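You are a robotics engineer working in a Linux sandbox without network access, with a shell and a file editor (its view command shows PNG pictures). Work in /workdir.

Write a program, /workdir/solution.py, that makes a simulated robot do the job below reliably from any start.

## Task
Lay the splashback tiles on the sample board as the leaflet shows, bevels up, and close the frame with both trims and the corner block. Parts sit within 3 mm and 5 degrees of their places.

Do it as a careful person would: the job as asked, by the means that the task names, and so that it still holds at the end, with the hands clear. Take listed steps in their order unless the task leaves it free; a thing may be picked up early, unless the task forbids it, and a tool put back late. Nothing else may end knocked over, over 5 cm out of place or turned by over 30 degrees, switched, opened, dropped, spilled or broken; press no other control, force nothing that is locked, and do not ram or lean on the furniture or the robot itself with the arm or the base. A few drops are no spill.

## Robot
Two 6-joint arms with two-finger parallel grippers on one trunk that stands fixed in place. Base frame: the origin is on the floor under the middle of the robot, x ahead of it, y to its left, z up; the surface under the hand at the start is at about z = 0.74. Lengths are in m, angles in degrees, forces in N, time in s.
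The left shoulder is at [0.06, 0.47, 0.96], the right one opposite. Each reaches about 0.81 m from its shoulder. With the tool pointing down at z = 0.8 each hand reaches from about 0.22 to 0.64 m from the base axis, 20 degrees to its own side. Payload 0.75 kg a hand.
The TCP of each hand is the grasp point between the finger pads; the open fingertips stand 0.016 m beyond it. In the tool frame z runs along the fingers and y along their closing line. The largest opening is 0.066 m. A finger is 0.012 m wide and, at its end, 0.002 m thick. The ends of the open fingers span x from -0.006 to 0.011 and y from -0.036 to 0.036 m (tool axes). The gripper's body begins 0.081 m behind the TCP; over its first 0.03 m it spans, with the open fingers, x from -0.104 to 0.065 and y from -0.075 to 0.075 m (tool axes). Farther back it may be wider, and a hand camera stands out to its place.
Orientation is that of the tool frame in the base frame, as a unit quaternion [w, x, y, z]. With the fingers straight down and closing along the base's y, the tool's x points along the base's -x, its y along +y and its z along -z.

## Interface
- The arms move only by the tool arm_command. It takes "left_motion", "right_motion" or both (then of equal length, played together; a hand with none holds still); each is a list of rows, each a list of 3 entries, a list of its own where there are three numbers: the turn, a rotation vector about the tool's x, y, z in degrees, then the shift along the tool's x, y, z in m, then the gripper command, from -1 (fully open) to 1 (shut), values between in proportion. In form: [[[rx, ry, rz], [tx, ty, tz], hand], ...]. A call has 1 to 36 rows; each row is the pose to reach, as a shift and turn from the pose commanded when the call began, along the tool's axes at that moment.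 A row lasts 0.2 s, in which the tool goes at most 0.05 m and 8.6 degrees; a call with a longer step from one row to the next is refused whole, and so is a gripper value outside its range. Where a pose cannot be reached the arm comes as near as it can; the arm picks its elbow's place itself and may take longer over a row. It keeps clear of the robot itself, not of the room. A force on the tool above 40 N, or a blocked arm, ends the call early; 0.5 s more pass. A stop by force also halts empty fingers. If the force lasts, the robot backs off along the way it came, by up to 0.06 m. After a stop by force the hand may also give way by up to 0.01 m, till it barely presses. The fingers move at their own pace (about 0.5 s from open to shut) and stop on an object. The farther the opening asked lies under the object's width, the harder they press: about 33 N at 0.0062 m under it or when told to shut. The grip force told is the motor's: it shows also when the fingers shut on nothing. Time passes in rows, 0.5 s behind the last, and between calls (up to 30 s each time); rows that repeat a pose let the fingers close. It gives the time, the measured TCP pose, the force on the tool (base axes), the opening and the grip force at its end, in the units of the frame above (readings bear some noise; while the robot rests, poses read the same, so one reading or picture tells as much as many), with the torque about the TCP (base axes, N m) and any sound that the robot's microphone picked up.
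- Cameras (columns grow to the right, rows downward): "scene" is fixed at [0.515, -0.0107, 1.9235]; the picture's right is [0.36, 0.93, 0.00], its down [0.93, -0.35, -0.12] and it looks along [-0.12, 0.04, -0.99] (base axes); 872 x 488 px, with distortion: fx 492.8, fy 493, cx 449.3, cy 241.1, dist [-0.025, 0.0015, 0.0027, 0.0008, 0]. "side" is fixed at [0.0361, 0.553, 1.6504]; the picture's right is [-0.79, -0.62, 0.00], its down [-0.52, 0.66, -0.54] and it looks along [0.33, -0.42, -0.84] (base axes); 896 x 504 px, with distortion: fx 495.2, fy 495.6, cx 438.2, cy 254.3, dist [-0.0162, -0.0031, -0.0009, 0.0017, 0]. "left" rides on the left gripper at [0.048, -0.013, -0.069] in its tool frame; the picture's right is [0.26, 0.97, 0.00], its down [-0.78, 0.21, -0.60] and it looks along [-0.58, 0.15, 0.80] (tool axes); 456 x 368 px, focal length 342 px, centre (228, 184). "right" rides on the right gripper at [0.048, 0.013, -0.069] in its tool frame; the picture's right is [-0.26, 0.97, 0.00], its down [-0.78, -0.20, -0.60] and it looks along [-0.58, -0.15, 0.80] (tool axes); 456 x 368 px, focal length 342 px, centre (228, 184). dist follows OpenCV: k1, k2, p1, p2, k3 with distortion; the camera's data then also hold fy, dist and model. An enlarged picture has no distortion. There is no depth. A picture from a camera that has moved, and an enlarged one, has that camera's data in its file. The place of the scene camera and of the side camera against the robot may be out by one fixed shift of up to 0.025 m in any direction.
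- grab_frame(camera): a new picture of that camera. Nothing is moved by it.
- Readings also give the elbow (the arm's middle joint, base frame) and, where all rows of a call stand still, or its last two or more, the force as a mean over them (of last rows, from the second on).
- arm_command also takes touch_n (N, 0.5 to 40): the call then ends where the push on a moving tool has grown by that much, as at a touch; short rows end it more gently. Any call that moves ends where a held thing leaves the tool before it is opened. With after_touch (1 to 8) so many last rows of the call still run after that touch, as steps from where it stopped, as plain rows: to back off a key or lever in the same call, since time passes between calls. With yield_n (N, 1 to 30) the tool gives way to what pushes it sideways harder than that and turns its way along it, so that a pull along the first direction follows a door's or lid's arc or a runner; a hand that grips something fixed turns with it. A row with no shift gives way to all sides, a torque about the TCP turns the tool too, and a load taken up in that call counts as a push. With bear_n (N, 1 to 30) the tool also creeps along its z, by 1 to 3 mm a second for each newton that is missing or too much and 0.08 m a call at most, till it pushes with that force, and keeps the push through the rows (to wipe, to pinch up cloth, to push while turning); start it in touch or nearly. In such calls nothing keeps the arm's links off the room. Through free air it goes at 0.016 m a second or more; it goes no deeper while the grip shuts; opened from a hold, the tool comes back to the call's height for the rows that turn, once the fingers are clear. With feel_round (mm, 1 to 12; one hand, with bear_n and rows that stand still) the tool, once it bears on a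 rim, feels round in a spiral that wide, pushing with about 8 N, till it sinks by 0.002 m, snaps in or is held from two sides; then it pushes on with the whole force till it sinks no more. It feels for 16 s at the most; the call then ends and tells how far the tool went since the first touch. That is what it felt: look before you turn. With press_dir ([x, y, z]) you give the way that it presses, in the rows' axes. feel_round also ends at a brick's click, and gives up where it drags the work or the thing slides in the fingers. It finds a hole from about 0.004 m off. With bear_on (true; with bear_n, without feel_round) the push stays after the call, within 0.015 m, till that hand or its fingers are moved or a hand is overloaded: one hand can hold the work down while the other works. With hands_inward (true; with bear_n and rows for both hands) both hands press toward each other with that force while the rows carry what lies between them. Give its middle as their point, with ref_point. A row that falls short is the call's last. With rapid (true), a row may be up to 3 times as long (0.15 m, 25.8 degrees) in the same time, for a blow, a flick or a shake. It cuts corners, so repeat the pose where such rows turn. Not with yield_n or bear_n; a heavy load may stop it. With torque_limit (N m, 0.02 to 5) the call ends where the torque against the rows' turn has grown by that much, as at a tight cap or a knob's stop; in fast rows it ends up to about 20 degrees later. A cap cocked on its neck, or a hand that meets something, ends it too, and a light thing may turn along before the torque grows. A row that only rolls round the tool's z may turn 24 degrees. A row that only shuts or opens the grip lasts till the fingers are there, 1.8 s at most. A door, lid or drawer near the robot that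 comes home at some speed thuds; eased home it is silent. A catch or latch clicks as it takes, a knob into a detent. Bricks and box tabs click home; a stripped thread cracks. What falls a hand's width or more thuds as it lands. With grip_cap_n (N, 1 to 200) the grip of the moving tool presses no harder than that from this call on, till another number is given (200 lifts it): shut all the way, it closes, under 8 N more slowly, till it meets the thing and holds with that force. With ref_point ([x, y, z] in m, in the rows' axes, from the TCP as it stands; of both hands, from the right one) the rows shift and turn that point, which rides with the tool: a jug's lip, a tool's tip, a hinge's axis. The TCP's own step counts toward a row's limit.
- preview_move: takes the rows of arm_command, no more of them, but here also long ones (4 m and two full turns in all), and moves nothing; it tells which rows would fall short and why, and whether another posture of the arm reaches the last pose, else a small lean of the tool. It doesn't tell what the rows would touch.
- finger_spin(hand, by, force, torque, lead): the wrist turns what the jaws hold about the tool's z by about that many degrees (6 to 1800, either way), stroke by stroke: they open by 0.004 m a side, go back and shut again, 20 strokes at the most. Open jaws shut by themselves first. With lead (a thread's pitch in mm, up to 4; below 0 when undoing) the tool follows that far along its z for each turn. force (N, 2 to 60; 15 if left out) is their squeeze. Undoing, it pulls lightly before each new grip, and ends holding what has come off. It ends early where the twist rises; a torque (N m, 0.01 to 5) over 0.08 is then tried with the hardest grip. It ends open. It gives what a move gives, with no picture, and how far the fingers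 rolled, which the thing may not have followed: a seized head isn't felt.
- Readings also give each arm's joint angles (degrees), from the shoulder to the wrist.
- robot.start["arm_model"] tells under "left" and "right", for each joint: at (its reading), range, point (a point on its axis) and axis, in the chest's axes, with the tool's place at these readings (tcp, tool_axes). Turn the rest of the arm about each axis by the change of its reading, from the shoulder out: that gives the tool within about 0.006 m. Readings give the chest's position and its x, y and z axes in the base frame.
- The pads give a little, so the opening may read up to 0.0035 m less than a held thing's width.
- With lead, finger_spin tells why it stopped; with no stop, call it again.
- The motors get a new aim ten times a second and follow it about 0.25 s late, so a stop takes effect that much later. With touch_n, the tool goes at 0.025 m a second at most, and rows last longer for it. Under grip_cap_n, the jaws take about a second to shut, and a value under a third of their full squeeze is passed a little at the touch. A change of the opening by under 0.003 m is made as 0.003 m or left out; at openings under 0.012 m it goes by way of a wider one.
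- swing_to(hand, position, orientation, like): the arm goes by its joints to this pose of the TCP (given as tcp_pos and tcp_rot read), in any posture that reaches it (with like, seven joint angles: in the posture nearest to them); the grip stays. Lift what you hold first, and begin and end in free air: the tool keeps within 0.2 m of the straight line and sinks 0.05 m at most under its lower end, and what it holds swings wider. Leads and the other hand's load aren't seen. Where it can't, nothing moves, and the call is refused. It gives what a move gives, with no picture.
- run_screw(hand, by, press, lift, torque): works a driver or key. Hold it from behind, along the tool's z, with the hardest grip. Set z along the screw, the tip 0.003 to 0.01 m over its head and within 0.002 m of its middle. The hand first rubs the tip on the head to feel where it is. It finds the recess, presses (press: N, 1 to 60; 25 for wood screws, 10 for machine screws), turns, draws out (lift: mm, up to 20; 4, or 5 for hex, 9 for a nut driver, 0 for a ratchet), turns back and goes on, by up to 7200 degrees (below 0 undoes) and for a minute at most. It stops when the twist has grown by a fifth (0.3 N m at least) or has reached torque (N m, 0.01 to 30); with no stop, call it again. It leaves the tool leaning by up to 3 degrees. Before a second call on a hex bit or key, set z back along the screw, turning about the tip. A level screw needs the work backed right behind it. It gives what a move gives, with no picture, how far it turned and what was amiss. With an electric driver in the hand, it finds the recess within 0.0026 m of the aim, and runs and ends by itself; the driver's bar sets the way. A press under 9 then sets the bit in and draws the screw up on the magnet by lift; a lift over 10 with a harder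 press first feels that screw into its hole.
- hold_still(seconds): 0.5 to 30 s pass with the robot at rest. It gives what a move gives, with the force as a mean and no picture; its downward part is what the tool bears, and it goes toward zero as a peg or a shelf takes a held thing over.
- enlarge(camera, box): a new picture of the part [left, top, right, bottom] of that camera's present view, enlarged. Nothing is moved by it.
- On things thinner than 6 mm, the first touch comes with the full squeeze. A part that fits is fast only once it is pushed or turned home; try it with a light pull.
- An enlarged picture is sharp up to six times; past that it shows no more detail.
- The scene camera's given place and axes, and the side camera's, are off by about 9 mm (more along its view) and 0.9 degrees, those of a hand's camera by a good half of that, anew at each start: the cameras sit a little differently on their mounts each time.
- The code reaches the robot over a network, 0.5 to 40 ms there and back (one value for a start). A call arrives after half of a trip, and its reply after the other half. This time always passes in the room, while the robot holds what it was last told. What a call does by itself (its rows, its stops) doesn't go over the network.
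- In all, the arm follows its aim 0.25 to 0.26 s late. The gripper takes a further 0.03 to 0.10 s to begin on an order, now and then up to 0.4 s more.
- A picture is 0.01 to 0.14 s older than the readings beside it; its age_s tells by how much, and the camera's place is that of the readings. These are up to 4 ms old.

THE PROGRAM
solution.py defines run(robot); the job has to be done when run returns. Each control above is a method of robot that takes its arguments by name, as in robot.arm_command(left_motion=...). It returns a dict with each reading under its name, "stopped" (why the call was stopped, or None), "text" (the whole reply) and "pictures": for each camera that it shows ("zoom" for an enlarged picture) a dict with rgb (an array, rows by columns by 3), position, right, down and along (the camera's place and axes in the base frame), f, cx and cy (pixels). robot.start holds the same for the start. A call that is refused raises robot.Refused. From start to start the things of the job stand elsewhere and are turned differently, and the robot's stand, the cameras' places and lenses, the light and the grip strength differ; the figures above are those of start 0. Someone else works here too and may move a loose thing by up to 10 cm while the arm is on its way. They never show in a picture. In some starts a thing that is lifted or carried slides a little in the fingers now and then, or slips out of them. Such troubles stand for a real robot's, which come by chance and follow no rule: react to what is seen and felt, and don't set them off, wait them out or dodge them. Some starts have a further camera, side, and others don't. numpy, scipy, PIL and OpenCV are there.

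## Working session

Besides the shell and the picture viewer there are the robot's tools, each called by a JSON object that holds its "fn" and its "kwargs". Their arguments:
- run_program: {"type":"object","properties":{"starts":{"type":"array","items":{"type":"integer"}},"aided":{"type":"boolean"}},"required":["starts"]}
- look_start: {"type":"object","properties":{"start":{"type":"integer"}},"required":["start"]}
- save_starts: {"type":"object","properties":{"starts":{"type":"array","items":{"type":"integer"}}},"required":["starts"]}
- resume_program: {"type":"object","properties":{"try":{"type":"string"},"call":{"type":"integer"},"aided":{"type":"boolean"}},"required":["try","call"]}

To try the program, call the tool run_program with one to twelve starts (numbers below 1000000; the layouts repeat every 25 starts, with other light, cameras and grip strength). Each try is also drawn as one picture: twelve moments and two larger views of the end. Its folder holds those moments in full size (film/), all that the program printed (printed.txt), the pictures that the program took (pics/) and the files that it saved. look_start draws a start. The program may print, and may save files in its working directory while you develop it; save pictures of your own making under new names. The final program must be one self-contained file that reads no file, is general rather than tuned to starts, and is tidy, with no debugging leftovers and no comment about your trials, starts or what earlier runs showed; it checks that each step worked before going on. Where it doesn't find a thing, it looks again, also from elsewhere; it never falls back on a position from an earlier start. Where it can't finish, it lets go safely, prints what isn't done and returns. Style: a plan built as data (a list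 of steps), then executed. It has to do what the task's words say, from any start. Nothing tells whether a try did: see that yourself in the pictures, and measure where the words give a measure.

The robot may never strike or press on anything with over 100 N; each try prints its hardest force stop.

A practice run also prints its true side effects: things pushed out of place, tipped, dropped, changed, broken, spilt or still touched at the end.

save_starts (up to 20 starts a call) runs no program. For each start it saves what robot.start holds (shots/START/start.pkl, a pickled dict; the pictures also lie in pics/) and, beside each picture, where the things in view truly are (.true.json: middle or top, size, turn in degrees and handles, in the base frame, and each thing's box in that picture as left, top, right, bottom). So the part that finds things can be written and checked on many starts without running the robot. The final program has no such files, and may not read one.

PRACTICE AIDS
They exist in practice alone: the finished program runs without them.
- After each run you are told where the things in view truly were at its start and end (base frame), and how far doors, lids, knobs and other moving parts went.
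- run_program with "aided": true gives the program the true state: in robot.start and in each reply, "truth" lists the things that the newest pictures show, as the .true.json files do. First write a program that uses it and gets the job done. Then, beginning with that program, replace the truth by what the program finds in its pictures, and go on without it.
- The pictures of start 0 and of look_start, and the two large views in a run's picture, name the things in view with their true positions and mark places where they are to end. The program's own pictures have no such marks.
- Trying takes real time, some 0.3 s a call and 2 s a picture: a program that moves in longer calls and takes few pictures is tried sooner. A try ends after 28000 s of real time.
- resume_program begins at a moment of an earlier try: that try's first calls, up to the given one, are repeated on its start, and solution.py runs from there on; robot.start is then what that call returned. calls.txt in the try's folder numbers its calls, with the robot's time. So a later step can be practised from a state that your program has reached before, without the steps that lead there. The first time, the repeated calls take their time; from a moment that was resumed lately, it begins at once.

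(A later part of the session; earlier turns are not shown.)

```bash
cd /workdir && cat src/d1_find.py src/d2_room.py
```

```text
# ---------------------------------------------------------------- finding things on the table

CELL, MAP_Z = 2 * MM, TABLE_Z + 9 * MM


class TableMap:
    """The views laid flat on the table: rows run along x, columns along y."""

    def __init__(self, views, camera, low, high):
        self.low = np.array(low, float)
        xs, ys = (np.arange(a, b, CELL / 2) + CELL / 4 for a, b in zip(low, high))
        xs, ys = xs[:len(xs) // 2 * 2], ys[:len(ys) // 2 * 2]
        grid = np.dstack(np.meshgrid(xs, ys, indexing="ij") + (np.full((len(xs), len(ys)), MAP_Z),))
        rgb, known = np.zeros(grid.shape, np.float32), np.zeros(grid.shape[:2], np.float32)
        for view in sorted(views, key=lambda v: v.f):
            pixels = view.project(camera, grid)
            covered = view.sample(pixels, view.clear.astype(np.float32)) > 0.999
            rgb[covered], known[covered] = view.sample(pixels)[covered], 1
        self.rgb, known = (cv2.resize(a, None, fx=0.5, fy=0.5, interpolation=cv2.INTER_AREA) for a in (rgb, known))
        self.known = known > 0.99
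        self.tint = tint_of(self.rgb)
        warm = self.known & (self.tint.sum(-1) > np.percentile(self.tint.sum(-1)[self.known], 50)) \
            & (self.tint[..., 0] > 0)
        self.tint += np.float32(TINTS["wood"]) - np.median(self.tint[warm], 0)

    def point(self, cell):
        return self.low + (np.array(cell) + 0.5) * CELL

    def cells(self, points):
        return (np.asarray(points)[..., :2] - self.low) / CELL - 0.5

    def likeness(self, tint):
        """1 where the map has this tint, 0 where it is wood or unknown."""
        red, yellow = np.moveaxis(self.tint - np.float32(TINTS["wood"]), -1, 0)
        value = {"neutral": np.minimum(-(red + yellow) / 0.3, (red + 0.42) / 0.1),
                 "green": np.minimum((-red - 0.25) / 0.15, (yellow + 0.45) / 0.1),
                 "blue": np.minimum(-red / 0.3, (-yellow - 0.35) / 0.15),
                 "oak": (red - 0.3 * yellow) / 0.14,
                 "brass": np.minimum((yellow - 1.8 * red) / 0.3, np.minimum(yellow + 0.15, red + 0.35) / 0.1)}[tint]
        return np.clip(value, 0, 1) * self.known

    def search(self, tint, size, yaws, count=1):
        """The best places (score, x, y, yaw) of a rectangle of this tint, set off from around it."""
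        likeness = self.likeness(tint).astype(np.float32)
        half = int(np.hypot(*size[:2]) / 2 / CELL) + 6
        offsets = np.dstack(np.mgrid[-half:half + 1, -half:half + 1]) * CELL
        best, best_yaw = np.full(likeness.shape, -1.0, np.float32), np.zeros(likeness.shape)
        for yaw in yaws:
            out = (np.abs(offsets @ rot_z(yaw)[:2, :2]) - np.array(size[:2]) / 2).max(-1)
            core, ring = out < -1 * MM, (out > 2 * MM) & (out < 8 * MM)
            score = cv2.filter2D(likeness, -1, np.float32(core / core.sum() - ring / ring.sum()),
                                 borderType=cv2.BORDER_REPLICATE)
            best_yaw[score > best] = yaw
            best = np.maximum(best, score)
        places = []
        for _ in range(count):
            cell = np.unravel_index(np.argmax(best), best.shape)
            places.append((float(best[cell]), *self.point(cell), best_yaw[cell]))
            outline = rectangle(0, 0, *np.add(size[:2], size[1] * 0.8))
            self.paint(best, flat(*places[-1][1:3], 0, best_yaw[cell]), outline, -1)
        return places

    def paint(self, image, pose, outline, value):
        corners = apply(pose, np.c_[outline, np.zeros(len(outline))])
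        cv2.fillConvexPoly(image, np.int32(np.round(self.cells(corners)[:, ::-1])), value)

    def blank_unchanged(self, before):
        """Paints as bare wood all that looks as it did before."""
        change = cv2.blur(np.log((self.rgb + 20) / (before + 20)) * self.known[..., None], (2, 2))
        changed = cv2.morphologyEx(np.uint8(np.abs(change).max(-1) > 0.08), cv2.MORPH_CLOSE, np.ones((19, 19)))
        self.tint[changed == 0] = TINTS["wood"]

    def blank(self, pose, solid):
        """Paints a solid that is accounted for as bare wood."""
        middle = solid.corners.mean(0)
        self.paint(self.tint, pose, solid.corners + np.sign(solid.corners - middle) * 2 * MM, TINTS["wood"])


# ---------------------------------------------------------------- the room, by the scene camera

WORK_AREA = np.array([(0.17, -0.72), (0.95, 0.68)])
SCENE_FOCUS = 1500
STOCK = {"black tile": 5, "grey tile": 4, "green tile": 1, "half tile": 4,
         "long trim": 1, "short trim": 1, "corner block": 1}
LYING, ASKEW = spread(6, 0.01, 0.01, 4), spread(6, 5, 6, 5)
KNOWN = np.diag(spread(0.01, 0.01, 0.001, 0.001) ** 2)


class Trouble(Exception):
    """Something is not as planned; the room has to be looked at again."""


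def near_misses(pose, shape):
    """The pose, and others near it from which a fit may begin."""
    swing = min(25 * DEG, 8 * MM / shape.size[0])
    return [pose @ flat(along * MM, across * MM, 0, turned * swing) for along, across, turned
            in ((0, 0, 0), (0, 0, 1), (0, 0, -1), (0, -4, 0), (0, 4, 0), (-6, 0, 0), (6, 0, 0))]


def overlap(part, other):
    """The least level shift that takes a part out of another thing, pins apart."""
    points, shift = apply(inverse(other.pose) @ part.pose, part.shape.sole), np.zeros(3)
    for solid in other.shape.solids[:3]:
        sides = solid.normals[:, 2] == 0
        depths = solid.offsets[sides] - points[solid.depth(points) > 0] @ solid.normals[sides].T - 0.3 * MM
        depths = depths.max(0, initial=0)
        shift += solid.normals[sides][np.argmin(depths)] * depths.min()
    return other.pose[:3, :3] @ shift * (1, 1, 0)


def clashes(part, other):
    """Whether a part would have to lie in another thing, or be that very thing."""
    return np.linalg.norm(overlap(part, other)) > 2.5 * MM \
        or other.kind != "board" and np.linalg.norm((other.place - part.place)[:2]) < 6 * MM


def sheet_outline(margin):
    """Points round the leaflet's sheet, in the frame of the middle of its foot."""
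    corners = rectangle(SHEET_HEIGHT / 2, 0, SHEET_HEIGHT + 2 * margin, SHEET_WIDTH + 2 * margin)
    points = np.vstack([np.linspace(a, b, 30, False) for a, b in zip(corners, np.roll(corners, -1, 0))])
    return points[:, :1] * SHEET_UP + points[:, 1:] * (0, 1, 0) + 4 * MM * UP


def find_leaflet(table, eye, board):
    """The pose of the leaflet that stands behind the board, by the outline of its paper."""
    paper = cv2.blur(np.float32(table.likeness("neutral")), (3, 3))
    feet = np.array([(x, y, 0) for x in np.arange(15, 130, 3) for y in np.arange(-300, 0, 4)]) * MM
    feet, best = apply(board.pose, feet), (-np.inf, None)
    for yaw in yaw_of(board.pose) + np.arange(-16, 17, 1.5) * DEG:
        rays = feet[:, None] + np.vstack([sheet_outline(-5 * MM), sheet_outline(5 * MM)]) @ rot_z(yaw).T - eye
        cells = np.float32(table.cells(eye + rays * (MAP_Z - eye[2]) / rays[..., 2:])[..., ::-1])
        inner, outer = np.split(cv2.remap(paper, cells, None, cv2.INTER_NEAREST), 2, 1)
        known = np.split(cv2.remap(np.uint8(table.known), cells, None, cv2.INTER_NEAREST), 2, 1)[1]
        score = ((inner - outer) * known).sum(1)
        best = max(best, (score.max(), flat(*feet[np.argmax(score)], yaw)), key=lambda pair: pair[0])
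    return best[1]


def lightness(views, camera, tile):
    """Brightness of a tile's faces against its surroundings; gloss only ever adds, so the darker ones count."""
    x, y = np.array(tile.shape.size[:2]) / 2 - BEVEL[0] / 2
    line, z = np.linspace(-0.8, 0.8, 12), TILE_HEIGHT - BEVEL[1] / 2
    faces = [[(t * x, s * y, z) for t in line] for s in (-1, 1)] + [[(s * x, t * y, z) for t in line] for s in (-1, 1)]
    faces.append([(t * x * 0.8, t * y * 0.8, TILE_HEIGHT) for t in line])
    view = max(views, key=lambda v: v.shows(v.project(camera, apply(tile.pose, faces))).sum())
    pixels = view.project(camera, apply(tile.pose, faces))
    shades = sorted(np.median(face[shown]) for face, shown in zip(view.sample(pixels).mean(-1), view.shows(pixels))
                    if shown.any())
    around = view.rgb[::4, ::4].reshape(-1, 3)
    wood = around[np.abs(tint_of(around) - TINTS["wood"]).max(1) < 0.15]
    return shades[len(shades) // 4] / np.median(wood.mean(1))


def find_hole(view, camera, pose):
    """The middle, in this pose's axes, of the dark disc in oak near its origin; None if it is hidden."""
    offsets = np.array(lattice((-14, 14, 113), (-4, 4, 33), (0, 0, 1))) * MM
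    ring = np.array([heading(angle) for angle in np.arange(16) * np.pi / 8])
    inner, outer, wood = (view.sample(view.project(camera, apply(pose, offsets[:, None] + ring * radius)))
                          for radius in HOLE_RADIUS + np.array([-0.7, 0.7, 1.8]) * MM)
    contrast = np.minimum(np.log((outer.sum(-1) + 20) / (inner.sum(-1) + 20)), 1) * (tint_of(wood)[..., 0] > 0.15)
    best = np.argmax(contrast.sum(1))
    return offsets[best, :2] if (contrast[best] > 0.25).sum() >= 13 else None


class Room:
    """The board, the leaflet and the parts, as far as they have been seen."""

    def __init__(self, robot):
        self.robot, self.whole = robot, View(robot.start["pictures"]["scene"])
        self.camera = self.whole.given
        self.board = self.leaflet = self.front = self.memory = None
        self.parts, self.stale = [], True

    @property
    def things(self):
        return [self.board] + self.parts

    def mask(self, view, camera):
        foot = np.array([(x, y, 0) for x in (0, STAND_DEPTH) for y in (-SHEET_WIDTH / 2, SHEET_WIDTH / 2)])
        points = apply(self.leaflet, np.vstack([sheet_outline(4 * MM), foot]))
        ahead = points[(points - camera[:3, 3]) @ camera[:3, 2] > 0.03]
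        if len(ahead) > 2:
            view.hide(camera, ahead)

    def photograph(self, low, high, focus=SCENE_FOCUS):
        """Enlarged views from the scene camera that together show this part of the table."""
        size = np.array(self.whole.clear.shape[::-1])
        box = size * max(self.whole.f / focus, 1 / 6)
        grid = [(x, y, TABLE_Z) for x in np.linspace(low[0], high[0], 30) for y in np.linspace(low[1], high[1], 50)]
        pixels = self.whole.project(self.camera, np.array(grid))
        pixels = np.clip(pixels[((pixels > -10) & (pixels < size + 10)).all(1)], 0, size)
        if len(pixels) == 0:
            return []
        first, last = pixels.min(0), pixels.max(0) - box
        counts = np.ceil(np.maximum(last - first, 0) / (0.9 * box)).astype(int) + 1
        lines = [np.linspace(a, b, n) if n > 1 else [(a + b) / 2] for a, b, n in zip(first, last, counts)]
        views = []
        for corner in np.clip(list(itertools.product(*lines)), 0, size - box):
            if (np.abs(pixels - corner - box / 2) < 0.45 * box).all(1).any():
                reply = self.robot.enlarge(camera="scene", box=[int(v) for v in (*corner, *(corner + box))])
                views.append(View(reply["pictures"]["zoom"]))
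        return views

    def find_board(self, views):
        table = TableMap(views, self.camera, *WORK_AREA)
        size = np.array([DEPTH, SPAN]) + TRIM_WIDTH
        _, x, y, yaw = table.search("blue", size, np.arange(-10, 11, 2) * DEG)[0]
        board = Thing("board", flat(x, y, TABLE_Z, yaw) @ flat(*size / 2, 0))
        found = fit(views, self.camera, np.diag(spread(10, 20, 1, 1) ** 2), [board], {board: LYING}, (10, 6, 3, 2, 2))
        if not found.confirms(board):
            raise Trouble("the board is not seen")
        self.board, self.camera = board, found.camera
        self.leaflet = find_leaflet(TableMap(views, self.camera, WORK_AREA[0], WORK_AREA[1] + (0.2, 0)),
                                    self.camera[:3, 3], board)

    def support(self, point):
        """The height of the table, or of the slab, under a point."""
        on_slab = self.board.shape.solids[0].depth(np.r_[apply(inverse(self.board.pose), point)[:2], SLAB / 2]) > 0
        return TABLE_Z + SLAB * on_slab

    def resting(self, shape, pose, things):
        """The pose in which a part that lies about here comes to rest on the table and on these things."""
        level = flat(*pose[:2, 3], TABLE_Z, yaw_of(pose))
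        points = shape.sole * np.r_[1 - 5 * MM / np.array(shape.size[:2]), 0]
        for x in shape.holes:
            points = points[np.hypot(points[:, 0] - x, points[:, 1]) > HOLE_RADIUS + 1.5 * MM]
        eye = level[:3, 3] + 50 * UP
        rays = unit(apply(level, points) - eye)
        heights = np.maximum(50 + rays[:, 2] * cast(eye, rays, things)[0], 0)
        along, across, height = linprog([0, 0, 1], -(points + UP), -heights, bounds=(None, None)).x
        return level @ frame(rot_y(-np.arctan(along)) @ rot_x(np.arctan(across)), height * UP)

    def rests(self, part):
        """Whether the part lies flat on the table or the slab."""
        return np.abs(apply(part.pose, part.shape.corners)[:, 2] - self.support(part.place)).max() < 2.5 * MM

    @property
    def ceiling(self):
        """The height above which the hand and its load may travel."""
        return TABLE_Z + SLAB + TRIM_HEIGHT + 14 * MM

    def headroom(self, points):
        """How far the points stay from the leaflet."""
        local = apply(inverse(self.leaflet), points)
        return np.max([-local @ rot_y(SHEET_LEAN)[:, 0], np.abs(local[:, 1]) - SHEET_WIDTH / 2,
                       local[:, 2] - SHEET_HEIGHT * SHEET_UP[2]], 0).min() - 6 * MM

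    def clearance(self, points, level, skip=None):
        """How far the points stay from all that rises above this level."""
        gap = self.headroom(points) if points[:, 2].min() > level - 1.5 * MM else -np.inf
        points = points[points[:, 2] < level + 50 * MM]
        middle = points.mean(0)
        radius = np.linalg.norm(points - middle, axis=1).max() + 15 * MM
        for thing in self.things:
            origin = (middle - thing.place) @ thing.pose[:3, :3]
            for solid in thing.shape.solids if thing is not skip else ():
                if thing.place[2] + solid.top > level + 2 * MM \
                        and np.linalg.norm(origin - solid.middle) < radius + solid.radius:
                    gap = min(gap, -solid.depth((points - thing.place) @ thing.pose[:3, :3]).max())
        return gap

    def examine(self, views, camera, kind, start):
        """The part of this kind that lies about here, if the pictures bear it out; it rests on lower things."""
        shape = SHAPES[kind]
        views = [v for v in views if v.shows(v.project(camera, apply(start, shape.corners))).any()]
        others = [t for t in self.things if np.linalg.norm(t.place - start[:3, 3]) < 0.25 or t is self.board]
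        below = [t for t in others if t.place[2] < start[2, 3] - 2 * MM or t is self.board]
        results = []
        for pose in near_misses(start, shape) if views else ():
            part = Thing(kind, pose)
            for reaches in ((6, 3), (3, 2)):
                part.pose = self.resting(shape, part.pose, below)
                found = fit(views, camera, KNOWN, others + [part], {part: LYING if self.rests(part) else ASKEW}, reaches)
            if found.confirms(part) and not any(clashes(part, other) for other in others):
                results.append((found.matched[part].sum() * (0.92 if results else 1), part))
            if found.share(part) > 0.9 or found.share(part) < 0.25 and not results:
                break
        return max(results, key=lambda pair: pair[0])[1] if results else None

    def missing(self, *kinds):
        return sum(STOCK[kind] for kind in kinds) - sum(part.kind in kinds for part in self.parts)

    def search(self, views, camera, before=None):
        """Adds the missing parts that can be seen: beside the known ones, or where it looked otherwise before."""
        table, settled = TableMap(views, camera, *WORK_AREA), []
        if before is not None:
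            table.blank_unchanged(before)
            settled = list(self.parts)
        for solid in self.board.shape.solids[1:3]:
            table.blank(self.board.pose, solid)
        for kinds in (("grey tile", "black tile"), ("green tile",), ("half tile",),
                      ("long trim",), ("short trim",), ("corner block",)):
            if not self.missing(*kinds):
                continue
            for part in set(self.parts) - set(settled):
                table.blank(part.pose, part.shape.solids[0])
            shape, wanted = SHAPES[kinds[0]], [kind for kind in kinds if self.missing(kind) > 0]
            yaws = np.arange(0, shape.period, min(10 * DEG, 8 * MM / shape.size[0]))
            for score, x, y, yaw in table.search(shape.solids[0].tint, shape.size, yaws, self.missing(*kinds) + 8):
                part = score > 0.3 and self.missing(*kinds) \
                    and self.examine(views, camera, wanted[0], flat(x, y, self.ceiling, yaw))
                if part:
                    part.kind = wanted[len(wanted) > 1 and int(lightness(views, camera, part) < 0.87)]
                    self.parts.append(part)

    def refine(self, trim):
        """Improves a held trim's pose by those of its holes that the arm does not hide."""
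        rows, misses = [np.diag(1 / np.array([6 * MM, 0.5 * MM, 0.25 * DEG]))], [np.zeros(3)]
        for x in trim.shape.holes:
            mouth = trim.pose @ flat(x, 0, TRIM_HEIGHT)
            view, *_ = self.photograph(mouth[:2, 3] - 0.01, mouth[:2, 3] + 0.01, 2 * SCENE_FOCUS)
            offset = find_hole(view, self.camera, mouth)
            if offset is not None:
                rows.append(np.array([(1, 0, 0), (0, 1, x)]) / (0.3 * MM))
                misses.append(offset / (0.3 * MM))
        along, across, yaw = np.linalg.lstsq(np.vstack(rows), np.concatenate(misses), rcond=None)[0]
        trim.pose = trim.pose @ flat(along, across, 0, yaw)

    def recheck(self, views):
        """Brings the parts that these views show up to date, drops those that are gone, and parts any that overlap."""
        def shown(part):
            corners = apply(part.pose, part.shape.corners)
            return np.any([view.shows(view.project(self.camera, corners)) for view in views], 0).mean() > 0.7

        parts = list(filter(shown, self.parts))
        found = fit(views, self.camera, KNOWN, self.things, dict.fromkeys(parts, LYING), (5, 3, 2))
        for part in sorted(parts, key=found.share):
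            if found.share(part) < 0.9 and found.stations[part].sum() >= 10:
                self.parts.remove(part)
                better = self.examine(views, self.camera, part.kind, part.pose)
                self.parts += [better or part] if better or found.confirms(part) else []
        for part, other in 4 * list(itertools.permutations(self.things, 2)):
            if part in parts:
                part.pose = shifted(part.pose, overlap(part, other) / 2)

    def survey(self, points=None):
        """Looks at the table round these points, or at all of it, and seeks what is missing."""
        views = self.photograph(*WORK_AREA if points is None else (points.min(0), points.max(0)))
        first, count = self.board is None, len(self.parts)
        if first:
            self.find_board(views)
        for view in views:
            self.mask(view, self.camera)
        if self.missing(*STOCK) and not first:
            self.search(views, self.camera, self.memory)
        self.recheck(views)
        if self.missing(*STOCK):
            self.search(views, self.camera)
        self.stale = points is not None and (self.stale or len(self.parts) < count)
        table = TableMap(views, self.camera, *WORK_AREA)
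        if first:
            self.camera = fit(views, self.camera, np.diag(spread(1, 10, 0.7, 0.01) ** 2), self.things,
                              dict.fromkeys(self.things, LYING), (4, 2, 2)).camera
            self.front = min(apply(t.pose, t.shape.corners)[:, 0].min() for t in self.things)
            self.memory = TableMap(views, self.camera, *WORK_AREA).rgb
        elif not self.missing(*STOCK):
            self.memory[table.known] = table.rgb[table.known]
        return views
```

```bash
cd /workdir && cat src/g_arm.py src/i_hands.py
```

```text
# ---------------------------------------------------------------- one arm

OPEN = 66 * MM
JOINT_ZERO = np.array([0, 78.77, 11.23, 0, 0, 0]) * DEG
JOINT_LOW = np.array([-125, -105, 23, -120, 15, -170]) * DEG
JOINT_HIGH = np.array([125, -9.4, 155, 120, 122, 170]) * DEG
JOINT_LEVER = np.array([0.6, 0.55, 0.35, 0.2, 0.2, 0.1])
JOINT_STIFFNESS = np.array([70, 270, 260, 38, 38, 20])
JOINT_SIGN = {"left": np.array([-1, 1, 1, -1, 1, -1]), "right": np.ones(6)}
# What may part the true tool from the read one: joint zeros, the base, the fingers, and a local rest.
LOCAL_SPREAD = spread(0.7, 0.5, 0.15, 0.15)
ERROR_SPREAD = np.r_[np.array([1.5, 0.8, 0.8, 2.2, 2.2, 2.2]) * DEG, np.array([25, 25, 4]) * MM,
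                     0.3 * DEG, 0.3 * DEG, spread(1, 1.5, 0.3, 0.3), LOCAL_SPREAD]


def between(start, end, share):
    return nudged(start, difference(end, start) * share)


class Arm:
    """Keeps track of an arm's command, friction and errors; poses are true ones, in the room."""

    def __init__(self, robot, side):
        self.robot, self.side = robot, side
        self.mount = camera_mount(side)
        self.errors, self.doubt = np.zeros(len(ERROR_SPREAD)), np.diag(ERROR_SPREAD ** 2)
        self.edges = np.zeros((2, 6))
        self.sense = np.zeros(6)
        self.opening = OPEN
        self.busy, self.calibrated = True, False
        self.load = self.grip = self.source = None
        self.read(robot.start)
        self.aim = self.q - friction_band(self.q)[0]
        self.looked_at = self.q

    def read(self, reply):
        side = self.side
        q = np.radians(reply[f"{side}_joint angles"])[[0, 1, 3, 4, 5, 6]] * JOINT_SIGN[side] - JOINT_ZERO
        miss = reply[f"{side}_tcp_pos"] - forward(side, q)[:3, 3]
        self.q = q + np.linalg.pinv(rates(lambda v: forward(side, v), q)[:3]) @ miss
        self.width, self.stopped = reply[f"{side}_gripper_width"], reply.get("stopped")
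        self.force = reply[f"{side}_contact_force"]

    def tool_at(self, q, errors=None):
        e = self.errors if errors is None else errors
        base = frame(turn([e[9], e[10], 0]), SHOULDERS[self.side] + e[6:9])
        tool = shifted(forward(self.side, q + e[:6]), -SHOULDERS[self.side]) @ nudged(np.eye(4), e[11:17])
        return nudged(base @ tool, e[17:])

    def joints_at(self, pose):
        e = self.errors
        base = frame(turn([e[9], e[10], 0]), SHOULDERS[self.side] + e[6:9])
        tool = inverse(base) @ nudged(pose, -e[17:]) @ inverse(nudged(np.eye(4), e[11:17]))
        return joints_for(self.side, shifted(tool, SHOULDERS[self.side])) - e[:6]

    @property
    def tool(self):
        return self.tool_at(self.q)

    def expected_camera(self, view):
        """The pose of the hand's camera for this view, its covariance, and its rates over the errors."""
        q = self.q + np.linalg.pinv(rates(lambda v: forward(self.side, v), self.q), 0.02) @ difference(
            view.given @ inverse(camera_mount(self.side)), forward(self.side, self.q))
        kept = np.r_[np.ones(17), np.full(6, np.exp(-np.linalg.norm(q - self.looked_at) / (40 * DEG)))]
        self.errors, self.looked_at = self.errors * kept, q
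        self.doubt = self.doubt * np.outer(kept, kept) + np.diag((1 - kept ** 2) * ERROR_SPREAD ** 2)
        change = rates(lambda e: self.tool_at(q, e) @ self.mount, self.errors)
        covariance = change @ self.doubt @ change.T + np.diag(spread(0.15, 0.15, 0.04, 0.04) ** 2)
        return self.tool_at(q) @ self.mount, covariance, change

    def learn(self, expected, found):
        """Takes in where a fit, begun from expected_camera, has found the camera."""
        camera, covariance, change = expected
        gain = self.doubt @ change.T @ np.linalg.inv(covariance)
        self.errors = self.errors + gain @ difference(found.camera, camera)
        self.doubt = self.doubt - gain @ (covariance - found.covariance) @ gain.T

    def lag(self, q, sense):
        middle, half = friction_band(q)
        return middle - sense * half + np.where(sense > 0, self.edges[0], self.edges[1]) * np.abs(sense)

    def send(self, aims, opening=None):
        """Plays joint commands as rows, splitting any that is too long."""
        self.opening = self.opening if opening is None else opening
        grip = float(np.clip(1 - 2 * self.opening / OPEN, -1, 1))
        steps = []
        for last, aim in zip([self.aim] + list(aims), aims):
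            step = difference(forward(self.side, aim), forward(self.side, last))
            count = int(max(np.linalg.norm(step[:3]) / 0.045, np.linalg.norm(step[3:]) / (7.8 * DEG))) + 1
            steps += [last + (aim - last) * (k + 1) / count for k in range(count)]
        for first in range(0, len(steps), 36):
            origin = inverse(forward(self.side, self.aim))
            moves = [origin @ forward(self.side, aim) for aim in steps[first:first + 36]]
            rows = [[np.degrees(turn_vector(m[:3, :3])).tolist(), m[:3, 3].tolist(), grip] for m in moves]
            self.read(self.robot.arm_command(**{f"{self.side}_motion": rows}))
            self.aim = steps[first:first + 36][-1]
            if self.stopped:
                self.aim, self.sense = self.q - friction_band(self.q)[0], np.zeros(6)
                raise Trouble(f"the {self.side} arm was stopped: {self.stopped}")

    def set_fingers(self, opening):
        self.send([self.aim] * 2, opening)

    def follow(self, path, opening=None, free=True):
        """Runs along a path of joint angles, with each command set beyond its joint's friction."""
        path, start = np.clip(path, JOINT_LOW - DEG, JOINT_HIGH + 0.6 * DEG), self.q
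        idle = np.abs(path - start).max(0) * JOINT_LEVER < 0.25 * MM
        aims, anchor = [], start
        for q in path:
            moved = np.abs(q - anchor) > 0.02 * DEG
            self.sense = np.where(moved, np.sign(q - anchor), self.sense) * ~idle
            anchor = np.where(moved, q, anchor)
            aims.append(q - self.lag(q, self.sense))
        self.send(aims, opening)
        if free:
            moved = (self.q - start) * self.sense > 0.3 * DEG
            surprise = np.clip(self.q - path[-1], -0.6 * DEG, 0.6 * DEG) * moved * 0.3
            self.edges += surprise * np.array([self.sense > 0, self.sense < 0])

    def line(self, start, end, speed):
        """Joint angles along a straight line, easing into its end."""
        step = difference(end, start)
        length = max(np.linalg.norm(step[:3]), np.linalg.norm(step[3:]) * 0.15)
        shares = 1 - (1 - np.linspace(0, 1, int(length / (speed * 0.2)) + 3)[1:]) ** 1.5
        return [self.joints_at(between(start, end, share)) for share in shares]

    def loaded(self, q, force):
        """Where the soft joints have to be sent for the fingertips to exert this force at q."""
        return q + force @ rates(lambda v: forward(self.side, v) @ frame(None, TIP), q)[:3] / JOINT_STIFFNESS

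    def glide(self, pose, speed=0.06, **options):
        self.follow(self.line(self.tool, pose, speed), **options)

    def nudge(self, steps):
        """Adds these joint steps to the present commands, one row for each."""
        aims = [self.aim]
        for step in steps:
            sense = np.where(np.abs(step) * JOINT_LEVER > 0.1 * MM, np.sign(step), self.sense)
            aims.append(aims[-1] + step + (sense - self.sense) * friction_band(self.q)[1] * 0.6)
            self.sense = sense
        self.send(aims[1:])

    def settle(self, miss, tolerance, tries):
        """Shrinks miss(tool pose) without the shoulder and the elbow, whose jerks are too long for that."""
        for _ in range(tries):
            left = miss(self.tool)
            if np.abs(left).max() < tolerance:
                break
            ease = np.array([0.6 * (np.abs(left).max() > 1.6 * MM), 0, 0, 1, 1, 1])
            rate = np.array([miss(self.tool_at(self.q + step)) - left for step in np.diag(ease) * 1e-4]).T / 1e-4
            self.nudge([-ease * np.linalg.solve(rate.T @ rate + 0.04 ** 2 * np.eye(6), rate.T @ left)])

    def rock(self, force, spin):
        """Exerts this force and turns the hand by this angle, one way and then the other."""
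        swing = (self.loaded(self.q, force) - self.q) * (1, 0, 0, 1, 1, 1) + np.eye(6)[5] * spin
        self.nudge(np.outer(np.diff(np.sin(np.linspace(0, 2 * np.pi, 17))), swing))

    def dip(self, q, depth):
        """The joint step by which the shoulder alone lowers the tool by this depth."""
        return np.eye(6)[1] * depth / np.linalg.norm((forward(self.side, q)[:3, 3] - SHOULDERS[self.side])[:2])

    def descend(self, pose):
        """Goes down to the pose; tells by how much the tool stays above it."""
        self.glide(pose)
        for _ in range(2):
            if (self.tool - pose)[2, 3] > 1.2 * MM and self.force[2] < 11:
                self.nudge([self.dip(self.q, (self.tool - pose)[2, 3] - 0.5 * MM)])
        return (self.tool - pose)[2, 3]

    def swing(self, q):
        """Goes by the robot's own planning, after which the commanded pose is known exactly."""
        pose = forward(self.side, q)
        x, y, z, w = Rotation.from_matrix(pose[:3, :3]).as_quat()
        self.read(self.robot.swing_to(hand=self.side, position=pose[:3, 3].tolist(), orientation=[w, x, y, z]))
        self.aim, self.sense = q, np.zeros(6)


# ---------------------------------------------------------------- what the hands do

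NEARBY = spread(0.8, 0.01, 0.01, 0.8)
HELD = np.array([6 * MM, 0.3 * MM, 3 * MM, 0.3 * DEG, 4 * DEG, 0.15 * DEG])
# Spin against the arm's heading, and tilt, of the views by which an arm learns its errors.
CALIBRATION = np.array([(0, 10), (70, 6), (140, -22), (-30, 25), (-85, 12)]) * DEG
PRESS_FORCE, FLOOR_FRICTION = 10.0, 0.5
HOVER, PIN_ENTRY, PIN_ENTERED, PIN_APPROACH = 15.5 * MM, 12.8 * MM, 10.3 * MM, 6.5 * MM
# How far below its release a load is sent on its pins, with the force along it and the turn that rock it there.
ROCKING = np.array([(0, 3, 0), (1.5, 0, 1.5), (3, 4, 0), (4, 0, 2)]) * (MM, 1, DEG)
PIN_SEARCH = np.array([(0, 0), (0, 0), (1, 0), (-1, 0), (0, 1.2), (0, -1.2), (2, 0), (-2, 0)]) * MM


def park_joints(side):
    sign = np.sign(SHOULDERS[side][1])
    return joints_for(side, frame(rot_z(-sign * 90 * DEG) @ DOWN, (0.08, 0.2 * sign, 1.02)))


def level_miss(pose, goal, points):
    """How far, seen from above, these points lie from where the goal would have them."""
    return (apply(pose, points) - apply(goal, points))[:, :2].ravel()


class Hands:
    """Moves one arm at a time while the other waits out of the scene camera's view."""

    def __init__(self, robot, room):
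        self.robot, self.room = robot, room
        self.arms = [Arm(robot, side) for side in SHOULDERS]
        self.planner = Planner(room, self.arms)

    def outline(self, arm, opening=None):
        """Points of the hand and its load, in the tool frame."""
        points = hand_points(arm.width if opening is None else opening)
        return points if arm.load is None else np.vstack([points, apply(inverse(arm.grip), arm.load.shape.corners)])

    def hoisted(self, pose, points):
        return shifted(pose, UP * max(self.room.ceiling - apply(pose, points)[:, 2].min(), 0))

    def travel(self, arm, pose, opening=None):
        """Rises clear of all things and goes to the pose, or to above it where it lies lower."""
        for other in self.arms:
            if other is not arm:
                self.park(other)
        arm.busy, points = True, np.vstack([self.outline(arm), self.outline(arm, opening)])
        start = self.hoisted(arm.tool, points)
        rise = arm.line(arm.tool, start, 0.08) if start[2, 3] > arm.tool[2, 3] + 6 * MM else []
        if rise and opening not in (None, arm.opening):
            arm.follow(rise)
            rise = []
        goal = arm.joints_at(self.hoisted(pose, points))
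        arm.follow(rise + self.planner.route(arm, arm.joints_at(start), goal, points), opening)
        if arm.load:
            arm.load.pose = arm.tool @ inverse(arm.grip)
        if np.abs((arm.q - np.clip(goal, JOINT_LOW, JOINT_HIGH)) * JOINT_LEVER).max() > 0.03:
            raise Trouble(f"the {arm.side} arm does not get where it is sent")

    def withdraw(self, arm):
        """Rises clear of all things, and makes sure of the commanded pose."""
        points = self.outline(arm)
        arm.glide(self.hoisted(arm.tool, points))
        arm.swing(arm.aim)

    def park(self, arm):
        if arm.busy:
            if arm.calibrated:
                self.travel(arm, arm.tool_at(park_joints(arm.side)), OPEN)
            arm.swing(park_joints(arm.side))
            arm.busy = False

    def picture(self, arm):
        return View(self.robot.grab_frame(camera=arm.side)["pictures"][arm.side])

    def glance(self, arm):
        """A view past the fingers, and where the camera is expected to be for it."""
        view = self.picture(arm)
        hide_fingers(view, arm.mount, arm.width)
        view.screens = [Thing("leaflet", self.room.leaflet @ frame(rot_x(90 * DEG)))]
        return view, arm.expected_camera(view)

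    def look(self, arm, part=None, guesses=(), rough=False):
        """Corrects the arm's errors from its camera, and finds the part from the best (pose, doubt) guess."""
        view, expected = self.glance(arm)
        camera, covariance, _ = expected
        start = align_roughly(view, camera, self.room.things) if rough else camera
        results, carried = [], part is not None and part is arm.load
        for pose, doubt in guesses or [(None, None)]:
            others = [Thing(t.kind, t.pose) for t in self.room.things if t is not part]
            twins = [Thing(part.kind, pose)] if part else []
            doubts = {**dict.fromkeys(others[1:], NEARBY), **dict.fromkeys(twins, doubt)}
            found = fit([view], camera, covariance, others + twins, doubts,
                        (20, 12, 8, 4, 2, 2) if rough else (14, 8, 4, 2, 2), start, carried)
            present = [thing for thing in others if not found.refutes(thing)]
            surprise = difference(found.camera, camera)
            plausible = surprise @ np.linalg.solve(covariance, surprise) < 20 and others[0] in present
            if plausible and found.share(*present, *twins) > 0.6 and all(
                    found.confirms(twin, 6 if carried else 10)
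                    and twin.place[2] > self.room.support(twin.place) - 1.5 * MM for twin in twins):
                merit = sum(found.matched[twin].sum() for twin in twins) * (0.85 if doubt is ASKEW else 1)
                results.append((merit, found, twins))
                if found.share(*twins) > 0.85:
                    break
        if not results:
            return False
        _, found, twins = max(results, key=lambda result: result[0])
        arm.learn(expected, found)
        if part:
            part.pose = arm.tool @ arm.mount @ inverse(found.camera) @ twins[0].pose if carried else twins[0].pose
        return True

    def inspect(self, arm, part, rotation):
        """Finds a part from close by: lying flat if the picture allows it, else askew."""
        lookout = self.planner.lookout(arm, rotation, part.place)
        if lookout is None:
            raise Trouble(f"there is no place from which to look at the {part.kind}")
        self.travel(arm, lookout, OPEN)
        level = flat(*part.place[:2], self.room.support(part.place), yaw_of(part.pose))
        guesses = [(pose, LYING) for pose in near_misses(level, part.shape)]
        guesses.insert(len(guesses) if self.room.rests(part) else 0, (part.pose, ASKEW))
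        if not self.look(arm, part, guesses):
            raise Trouble(f"the {part.kind} is not where it should be")

    def scout(self):
        """Goes over the table with the hands' cameras, for parts that the scene camera has not found."""
        for y, x in itertools.product(np.arange(-0.6, 0.61, 0.2), (0.3, 0.48, 0.66)):
            sight = np.array([x, y, TABLE_Z])
            arm = min(self.arms, key=lambda arm: np.linalg.norm(sight - SHOULDERS[arm.side]))
            pose = self.planner.lookout(arm, rot_z(np.arctan2(*(sight - SHOULDERS[arm.side])[1::-1])) @ DOWN, sight, 0.17)
            if pose is not None and self.room.missing(*STOCK):
                self.travel(arm, pose, OPEN)
                self.look(arm)
                view, (camera, *_) = self.glance(arm)
                self.room.mask(view, camera)
                self.room.search([view], camera)

    def calibrate(self, arm):
        """Finds the camera's place on the hand, then the arm's errors from views that agree with each other."""
        shoulder, board = SHOULDERS[arm.side], self.room.board.pose
        corner = apply(board, np.clip(apply(inverse(board), shoulder), (-0.17, -0.27, 0), (-0.03, -0.03, 0)))
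        sights = sorted((p.place for p in self.room.parts), key=lambda p: np.linalg.norm(p - (corner + shoulder) / 2))
        fitting, agreed = 0, []
        for (spin, tilt), sight in zip(itertools.cycle(CALIBRATION), [corner] * 2 + sights[:2] + [corner] + sights):
            if agreed.count(False) == 2 or not any(agreed):
                arm.doubt, agreed = np.diag(ERROR_SPREAD ** 2), []
            rotation = rot_z(np.arctan2(*(sight - shoulder)[1::-1]) + spin) @ rot_y(-tilt) @ DOWN
            lookout = self.planner.lookout(arm, rotation, sight, 0.12 if agreed else 0.2)
            if lookout is None:
                continue
            self.travel(arm, lookout, OPEN)
            if fitting < 0.7:
                shots = []
                for opening in (OPEN / 2, OPEN):
                    arm.set_fingers(opening)
                    shots.append((self.picture(arm), arm.width))
                arm.mount, fitting = fit_mount(shots, camera_mount(arm.side))
            agreed.append(fitting >= 0.7 and self.look(arm, rough=True))
            if sum(agreed) == len(CALIBRATION):
                arm.calibrated = True
                return
        raise Trouble(f"the {arm.side} arm cannot be calibrated")

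    def check_load(self, arm):
        if not -5 * MM < arm.width - arm.load.shape.size[1] < 2 * MM:
            raise Trouble(f"the {arm.load.kind} is not held")

    def take(self, arm, part, grip):
        width, tool = part.shape.size[1], part.pose @ grip
        self.travel(arm, tool, width + GRASP_ROOM)
        view, (camera, covariance, _) = self.glance(arm)
        if fit([view], camera, covariance, self.room.things, {}).refutes(part):
            raise Trouble(f"the {part.kind} has gone from under the hand")
        arm.settle(lambda pose: level_miss(pose, tool, [TIP]), 2.5 * MM, 2)
        if arm.descend(tool) > 3 * MM:
            raise Trouble(f"the fingers do not get down round the {part.kind}")
        arm.set_fingers(width - 9 * MM)
        miss = (part.place - (arm.tool @ inverse(grip))[:3, 3]) @ arm.tool[:3, :3]
        arm.load, arm.grip, arm.source = part, squared(grip @ frame(None, -miss)), part.pose
        self.check_load(arm)

    def look_at_load(self, arm, closely=False):
        """Finds how the load lies in the fingers; only the scene camera tells how far along a trim is held."""
        part, grip = arm.load, squared(arm.grip)
        trim = len(part.shape.holes) > 1
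        self.check_load(arm)
        slips = [flat(slide * MM, 0, 0) for slide in ((0,) if trim else (0, -6, 6, -12, 12))]
        slips += [frame(rot_y(angle * DEG)) for angle in (-10, 10)]
        doubt = HELD * (1, 1, 1, 1, min(part.shape.size[0] / 0.05, 1), 1)
        if not self.look(arm, part, [(arm.tool @ inverse(grip) @ slip, doubt) for slip in slips]):
            raise Trouble(f"the {part.kind} does not lie well in the fingers")
        if trim:
            part.pose = part.pose @ flat((inverse(part.pose) @ arm.tool - grip)[0] @ np.r_[TIP, 1], 0, 0)
            if closely:
                self.room.refine(part)
        arm.grip = inverse(part.pose) @ arm.tool

    def choose(self, arm, spots):
        """The best of the spots for the load as it is held, and the load's pose there."""
        _, spot, pose = self.planner.hold(arm, arm.load, arm.grip, spots)
        if spot is None:
            raise Trouble(f"the {arm.load.kind} cannot be set down as it is held")
        return spot, pose

    def lower(self, arm, height):
        """Brings the load straight down until its middle would be at this height."""
        arm.glide(shifted(arm.tool, UP * (height - (arm.tool @ inverse(arm.grip))[2, 3])), 0.03, free=False)
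        arm.load.pose = arm.tool @ inverse(arm.grip)

    def release(self, arm):
        part, arm.load = arm.load, None
        arm.set_fingers(part.shape.size[1] + RELEASE_ROOM)
        part.pose = flat(*part.place[:2], self.room.support(part.place), yaw_of(part.pose))

    def set_down(self, arm, pose):
        """Lowers the load on to a level place; tells whether it has met nothing on the way."""
        corners = arm.load.shape.corners
        arm.glide(shifted(pose, UP * HOVER) @ arm.grip)
        arm.settle(lambda tool: level_miss(tool @ inverse(arm.grip), pose, corners), 1.0 * MM, 5)
        self.lower(arm, pose[2, 3] - 2 * MM)
        return apply(arm.load.pose, corners)[:, 2].max() - pose[2, 3] < 4.5 * MM

    def thread(self, arm, pose, drop):
        """Lowers the load over its pins; tells whether they have entered.

        The shoulder alone brings it to them: its arc is known beforehand, however the joint jerks.
        """
        def arrival(tool):
            q = arm.joints_at(tool)
            return arm.tool_at(q + arm.dip(q, (tool @ inverse(arm.grip) - entry)[2, 3])) @ inverse(arm.grip)

        def height():
            return (arm.tool @ inverse(arm.grip) - pose)[2, 3]

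        part, entry = arm.load, shifted(pose, UP * PIN_ENTRY)
        holes, q = [(x, 0, 0) for x in part.shape.holes], arm.joints_at(entry @ arm.grip)
        arm.glide(arm.tool_at(q - arm.dip(q, PIN_APPROACH)))
        self.look_at_load(arm, closely=True)
        arm.settle(lambda tool: level_miss(arrival(tool), entry, holes), 0.8 * MM, 5)
        q, start = arm.q, height()
        for depth in start - np.array([6, 3]) * MM:
            if height() > PIN_ENTERED:
                arm.follow(np.linspace(arm.q, q + arm.dip(q, depth), 6)[1:], free=False)
        if height() > PIN_ENTERED:
            return False
        for depth, force, spin in ROCKING:
            arm.glide(shifted(pose, UP * (drop - depth)) @ arm.grip, 0.03, free=False)
            if height() < drop + 1.2 * MM:
                break
            arm.rock(pose[:3, 0] * force, spin)
        arm.glide(arm.tool, free=False)
        self.look_at_load(arm)
        return (np.abs(apply(part.pose, holes) - apply(pose, holes)) < (3.5 * MM, 3.5 * MM, 6.5 * MM + drop / 2)).all()

    def put(self, arm, spots):
        """Brings the load to one of the spots, and lets go only once it is down."""
        part = arm.load
        spot, pose = self.choose(arm, spots)
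        for offset in PIN_SEARCH if spot.drop else PIN_SEARCH[:2]:
            self.travel(arm, pose @ arm.grip)
            self.look_at_load(arm)
            spot, pose = self.choose(arm, spots)
            if np.abs(level_miss(part.pose, pose, [(-0.1, 0, 0), (0.1, 0, 0)])).max() > 0.02:
                self.travel(arm, pose @ arm.grip)
                self.look_at_load(arm)
            if self.thread(arm, pose @ flat(*offset, 0), spot.drop) if spot.drop else self.set_down(arm, pose):
                return self.release(arm)
        raise Trouble(f"the {part.kind} does not go down")

    def put_aside(self, arm):
        """Sets the load down without a look at it: on a free place, or else where it was taken."""
        part = arm.load
        if part and arm.width < arm.opening + 2 * MM:
            self.room.parts.remove(part)
            arm.load = None
        elif part:
            _, spot, pose = self.planner.hold(arm, part, arm.grip, list(itertools.islice(self.planner.free_spots(part), 60)))
            pose = pose if spot else arm.source
            self.travel(arm, pose @ arm.grip)
            self.lower(arm, pose[2, 3])
            self.release(arm)

    def carry(self, plan):
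        arm, part, planned = plan.arm, plan.part, plan.pose
        part.pose = planned
        self.inspect(arm, part, (part.pose @ plan.grip)[:3, :3])
        if np.abs(level_miss(part.pose, planned, part.shape.corners)).max() < 4 * MM:
            self.take(arm, part, plan.grip)
            self.put(arm, plan.spots)

    def poise(self, arm, start):
        """Brings the shut fingertips over the start of a stroke, after a look from there."""
        self.travel(arm, start, OPEN)
        self.look(arm)
        arm.set_fingers(0.0)
        arm.settle(lambda pose: level_miss(pose, start, [TIP]), 2 * MM, 2)

    def push(self, tile, stroke, ahead, expected):
        """Pushes a tile by its side, stopping short at first because the joints move in jerks."""
        arm, start, end = stroke.arm, stroke.start, shifted(stroke.start, stroke.shift)
        self.poise(arm, start)
        if arm.descend(start) > 3.5 * MM:
            raise Trouble(f"the fingers do not get down beside the {tile.kind}")
        arm.glide(shifted(end, -ahead * 0.8 * MM), 0.025, free=False)
        arm.settle(lambda pose: np.maximum(apply(end, [TIP]) @ ahead - apply(pose, TIP) @ ahead, 0), 0.35 * MM, 3)
        arm.glide(shifted(arm.tool, UP * 0.03 - ahead * 3 * MM), 0.08)
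        tile.pose = expected

    def bear_on(self, stroke):
        """Presses the shut fingertips on a part's top and draws them along, if the stroke has a shift."""
        arm, start = stroke.arm, shifted(stroke.start, -UP * 1.5 * MM)
        self.poise(arm, start)
        arm.glide(shifted(start, UP * 4 * MM))
        down = -UP * PRESS_FORCE
        along = down + unit(stroke.shift) * PRESS_FORCE * FLOOR_FRICTION
        path = arm.line(start, shifted(start, stroke.shift), 0.035)
        arm.follow([arm.loaded(arm.joints_at(start), force) for force in (down / 3, down * 2 / 3, down, down, along)]
                   + [arm.loaded(q, along) for q in path], free=False)
        height = (arm.tool - stroke.start)[2, 3]
        arm.follow([arm.loaded(arm.q, force) for force in (down, down / 2)]
                   + arm.line(arm.tool, shifted(arm.tool, UP * 0.03), 0.05))
        return height
```

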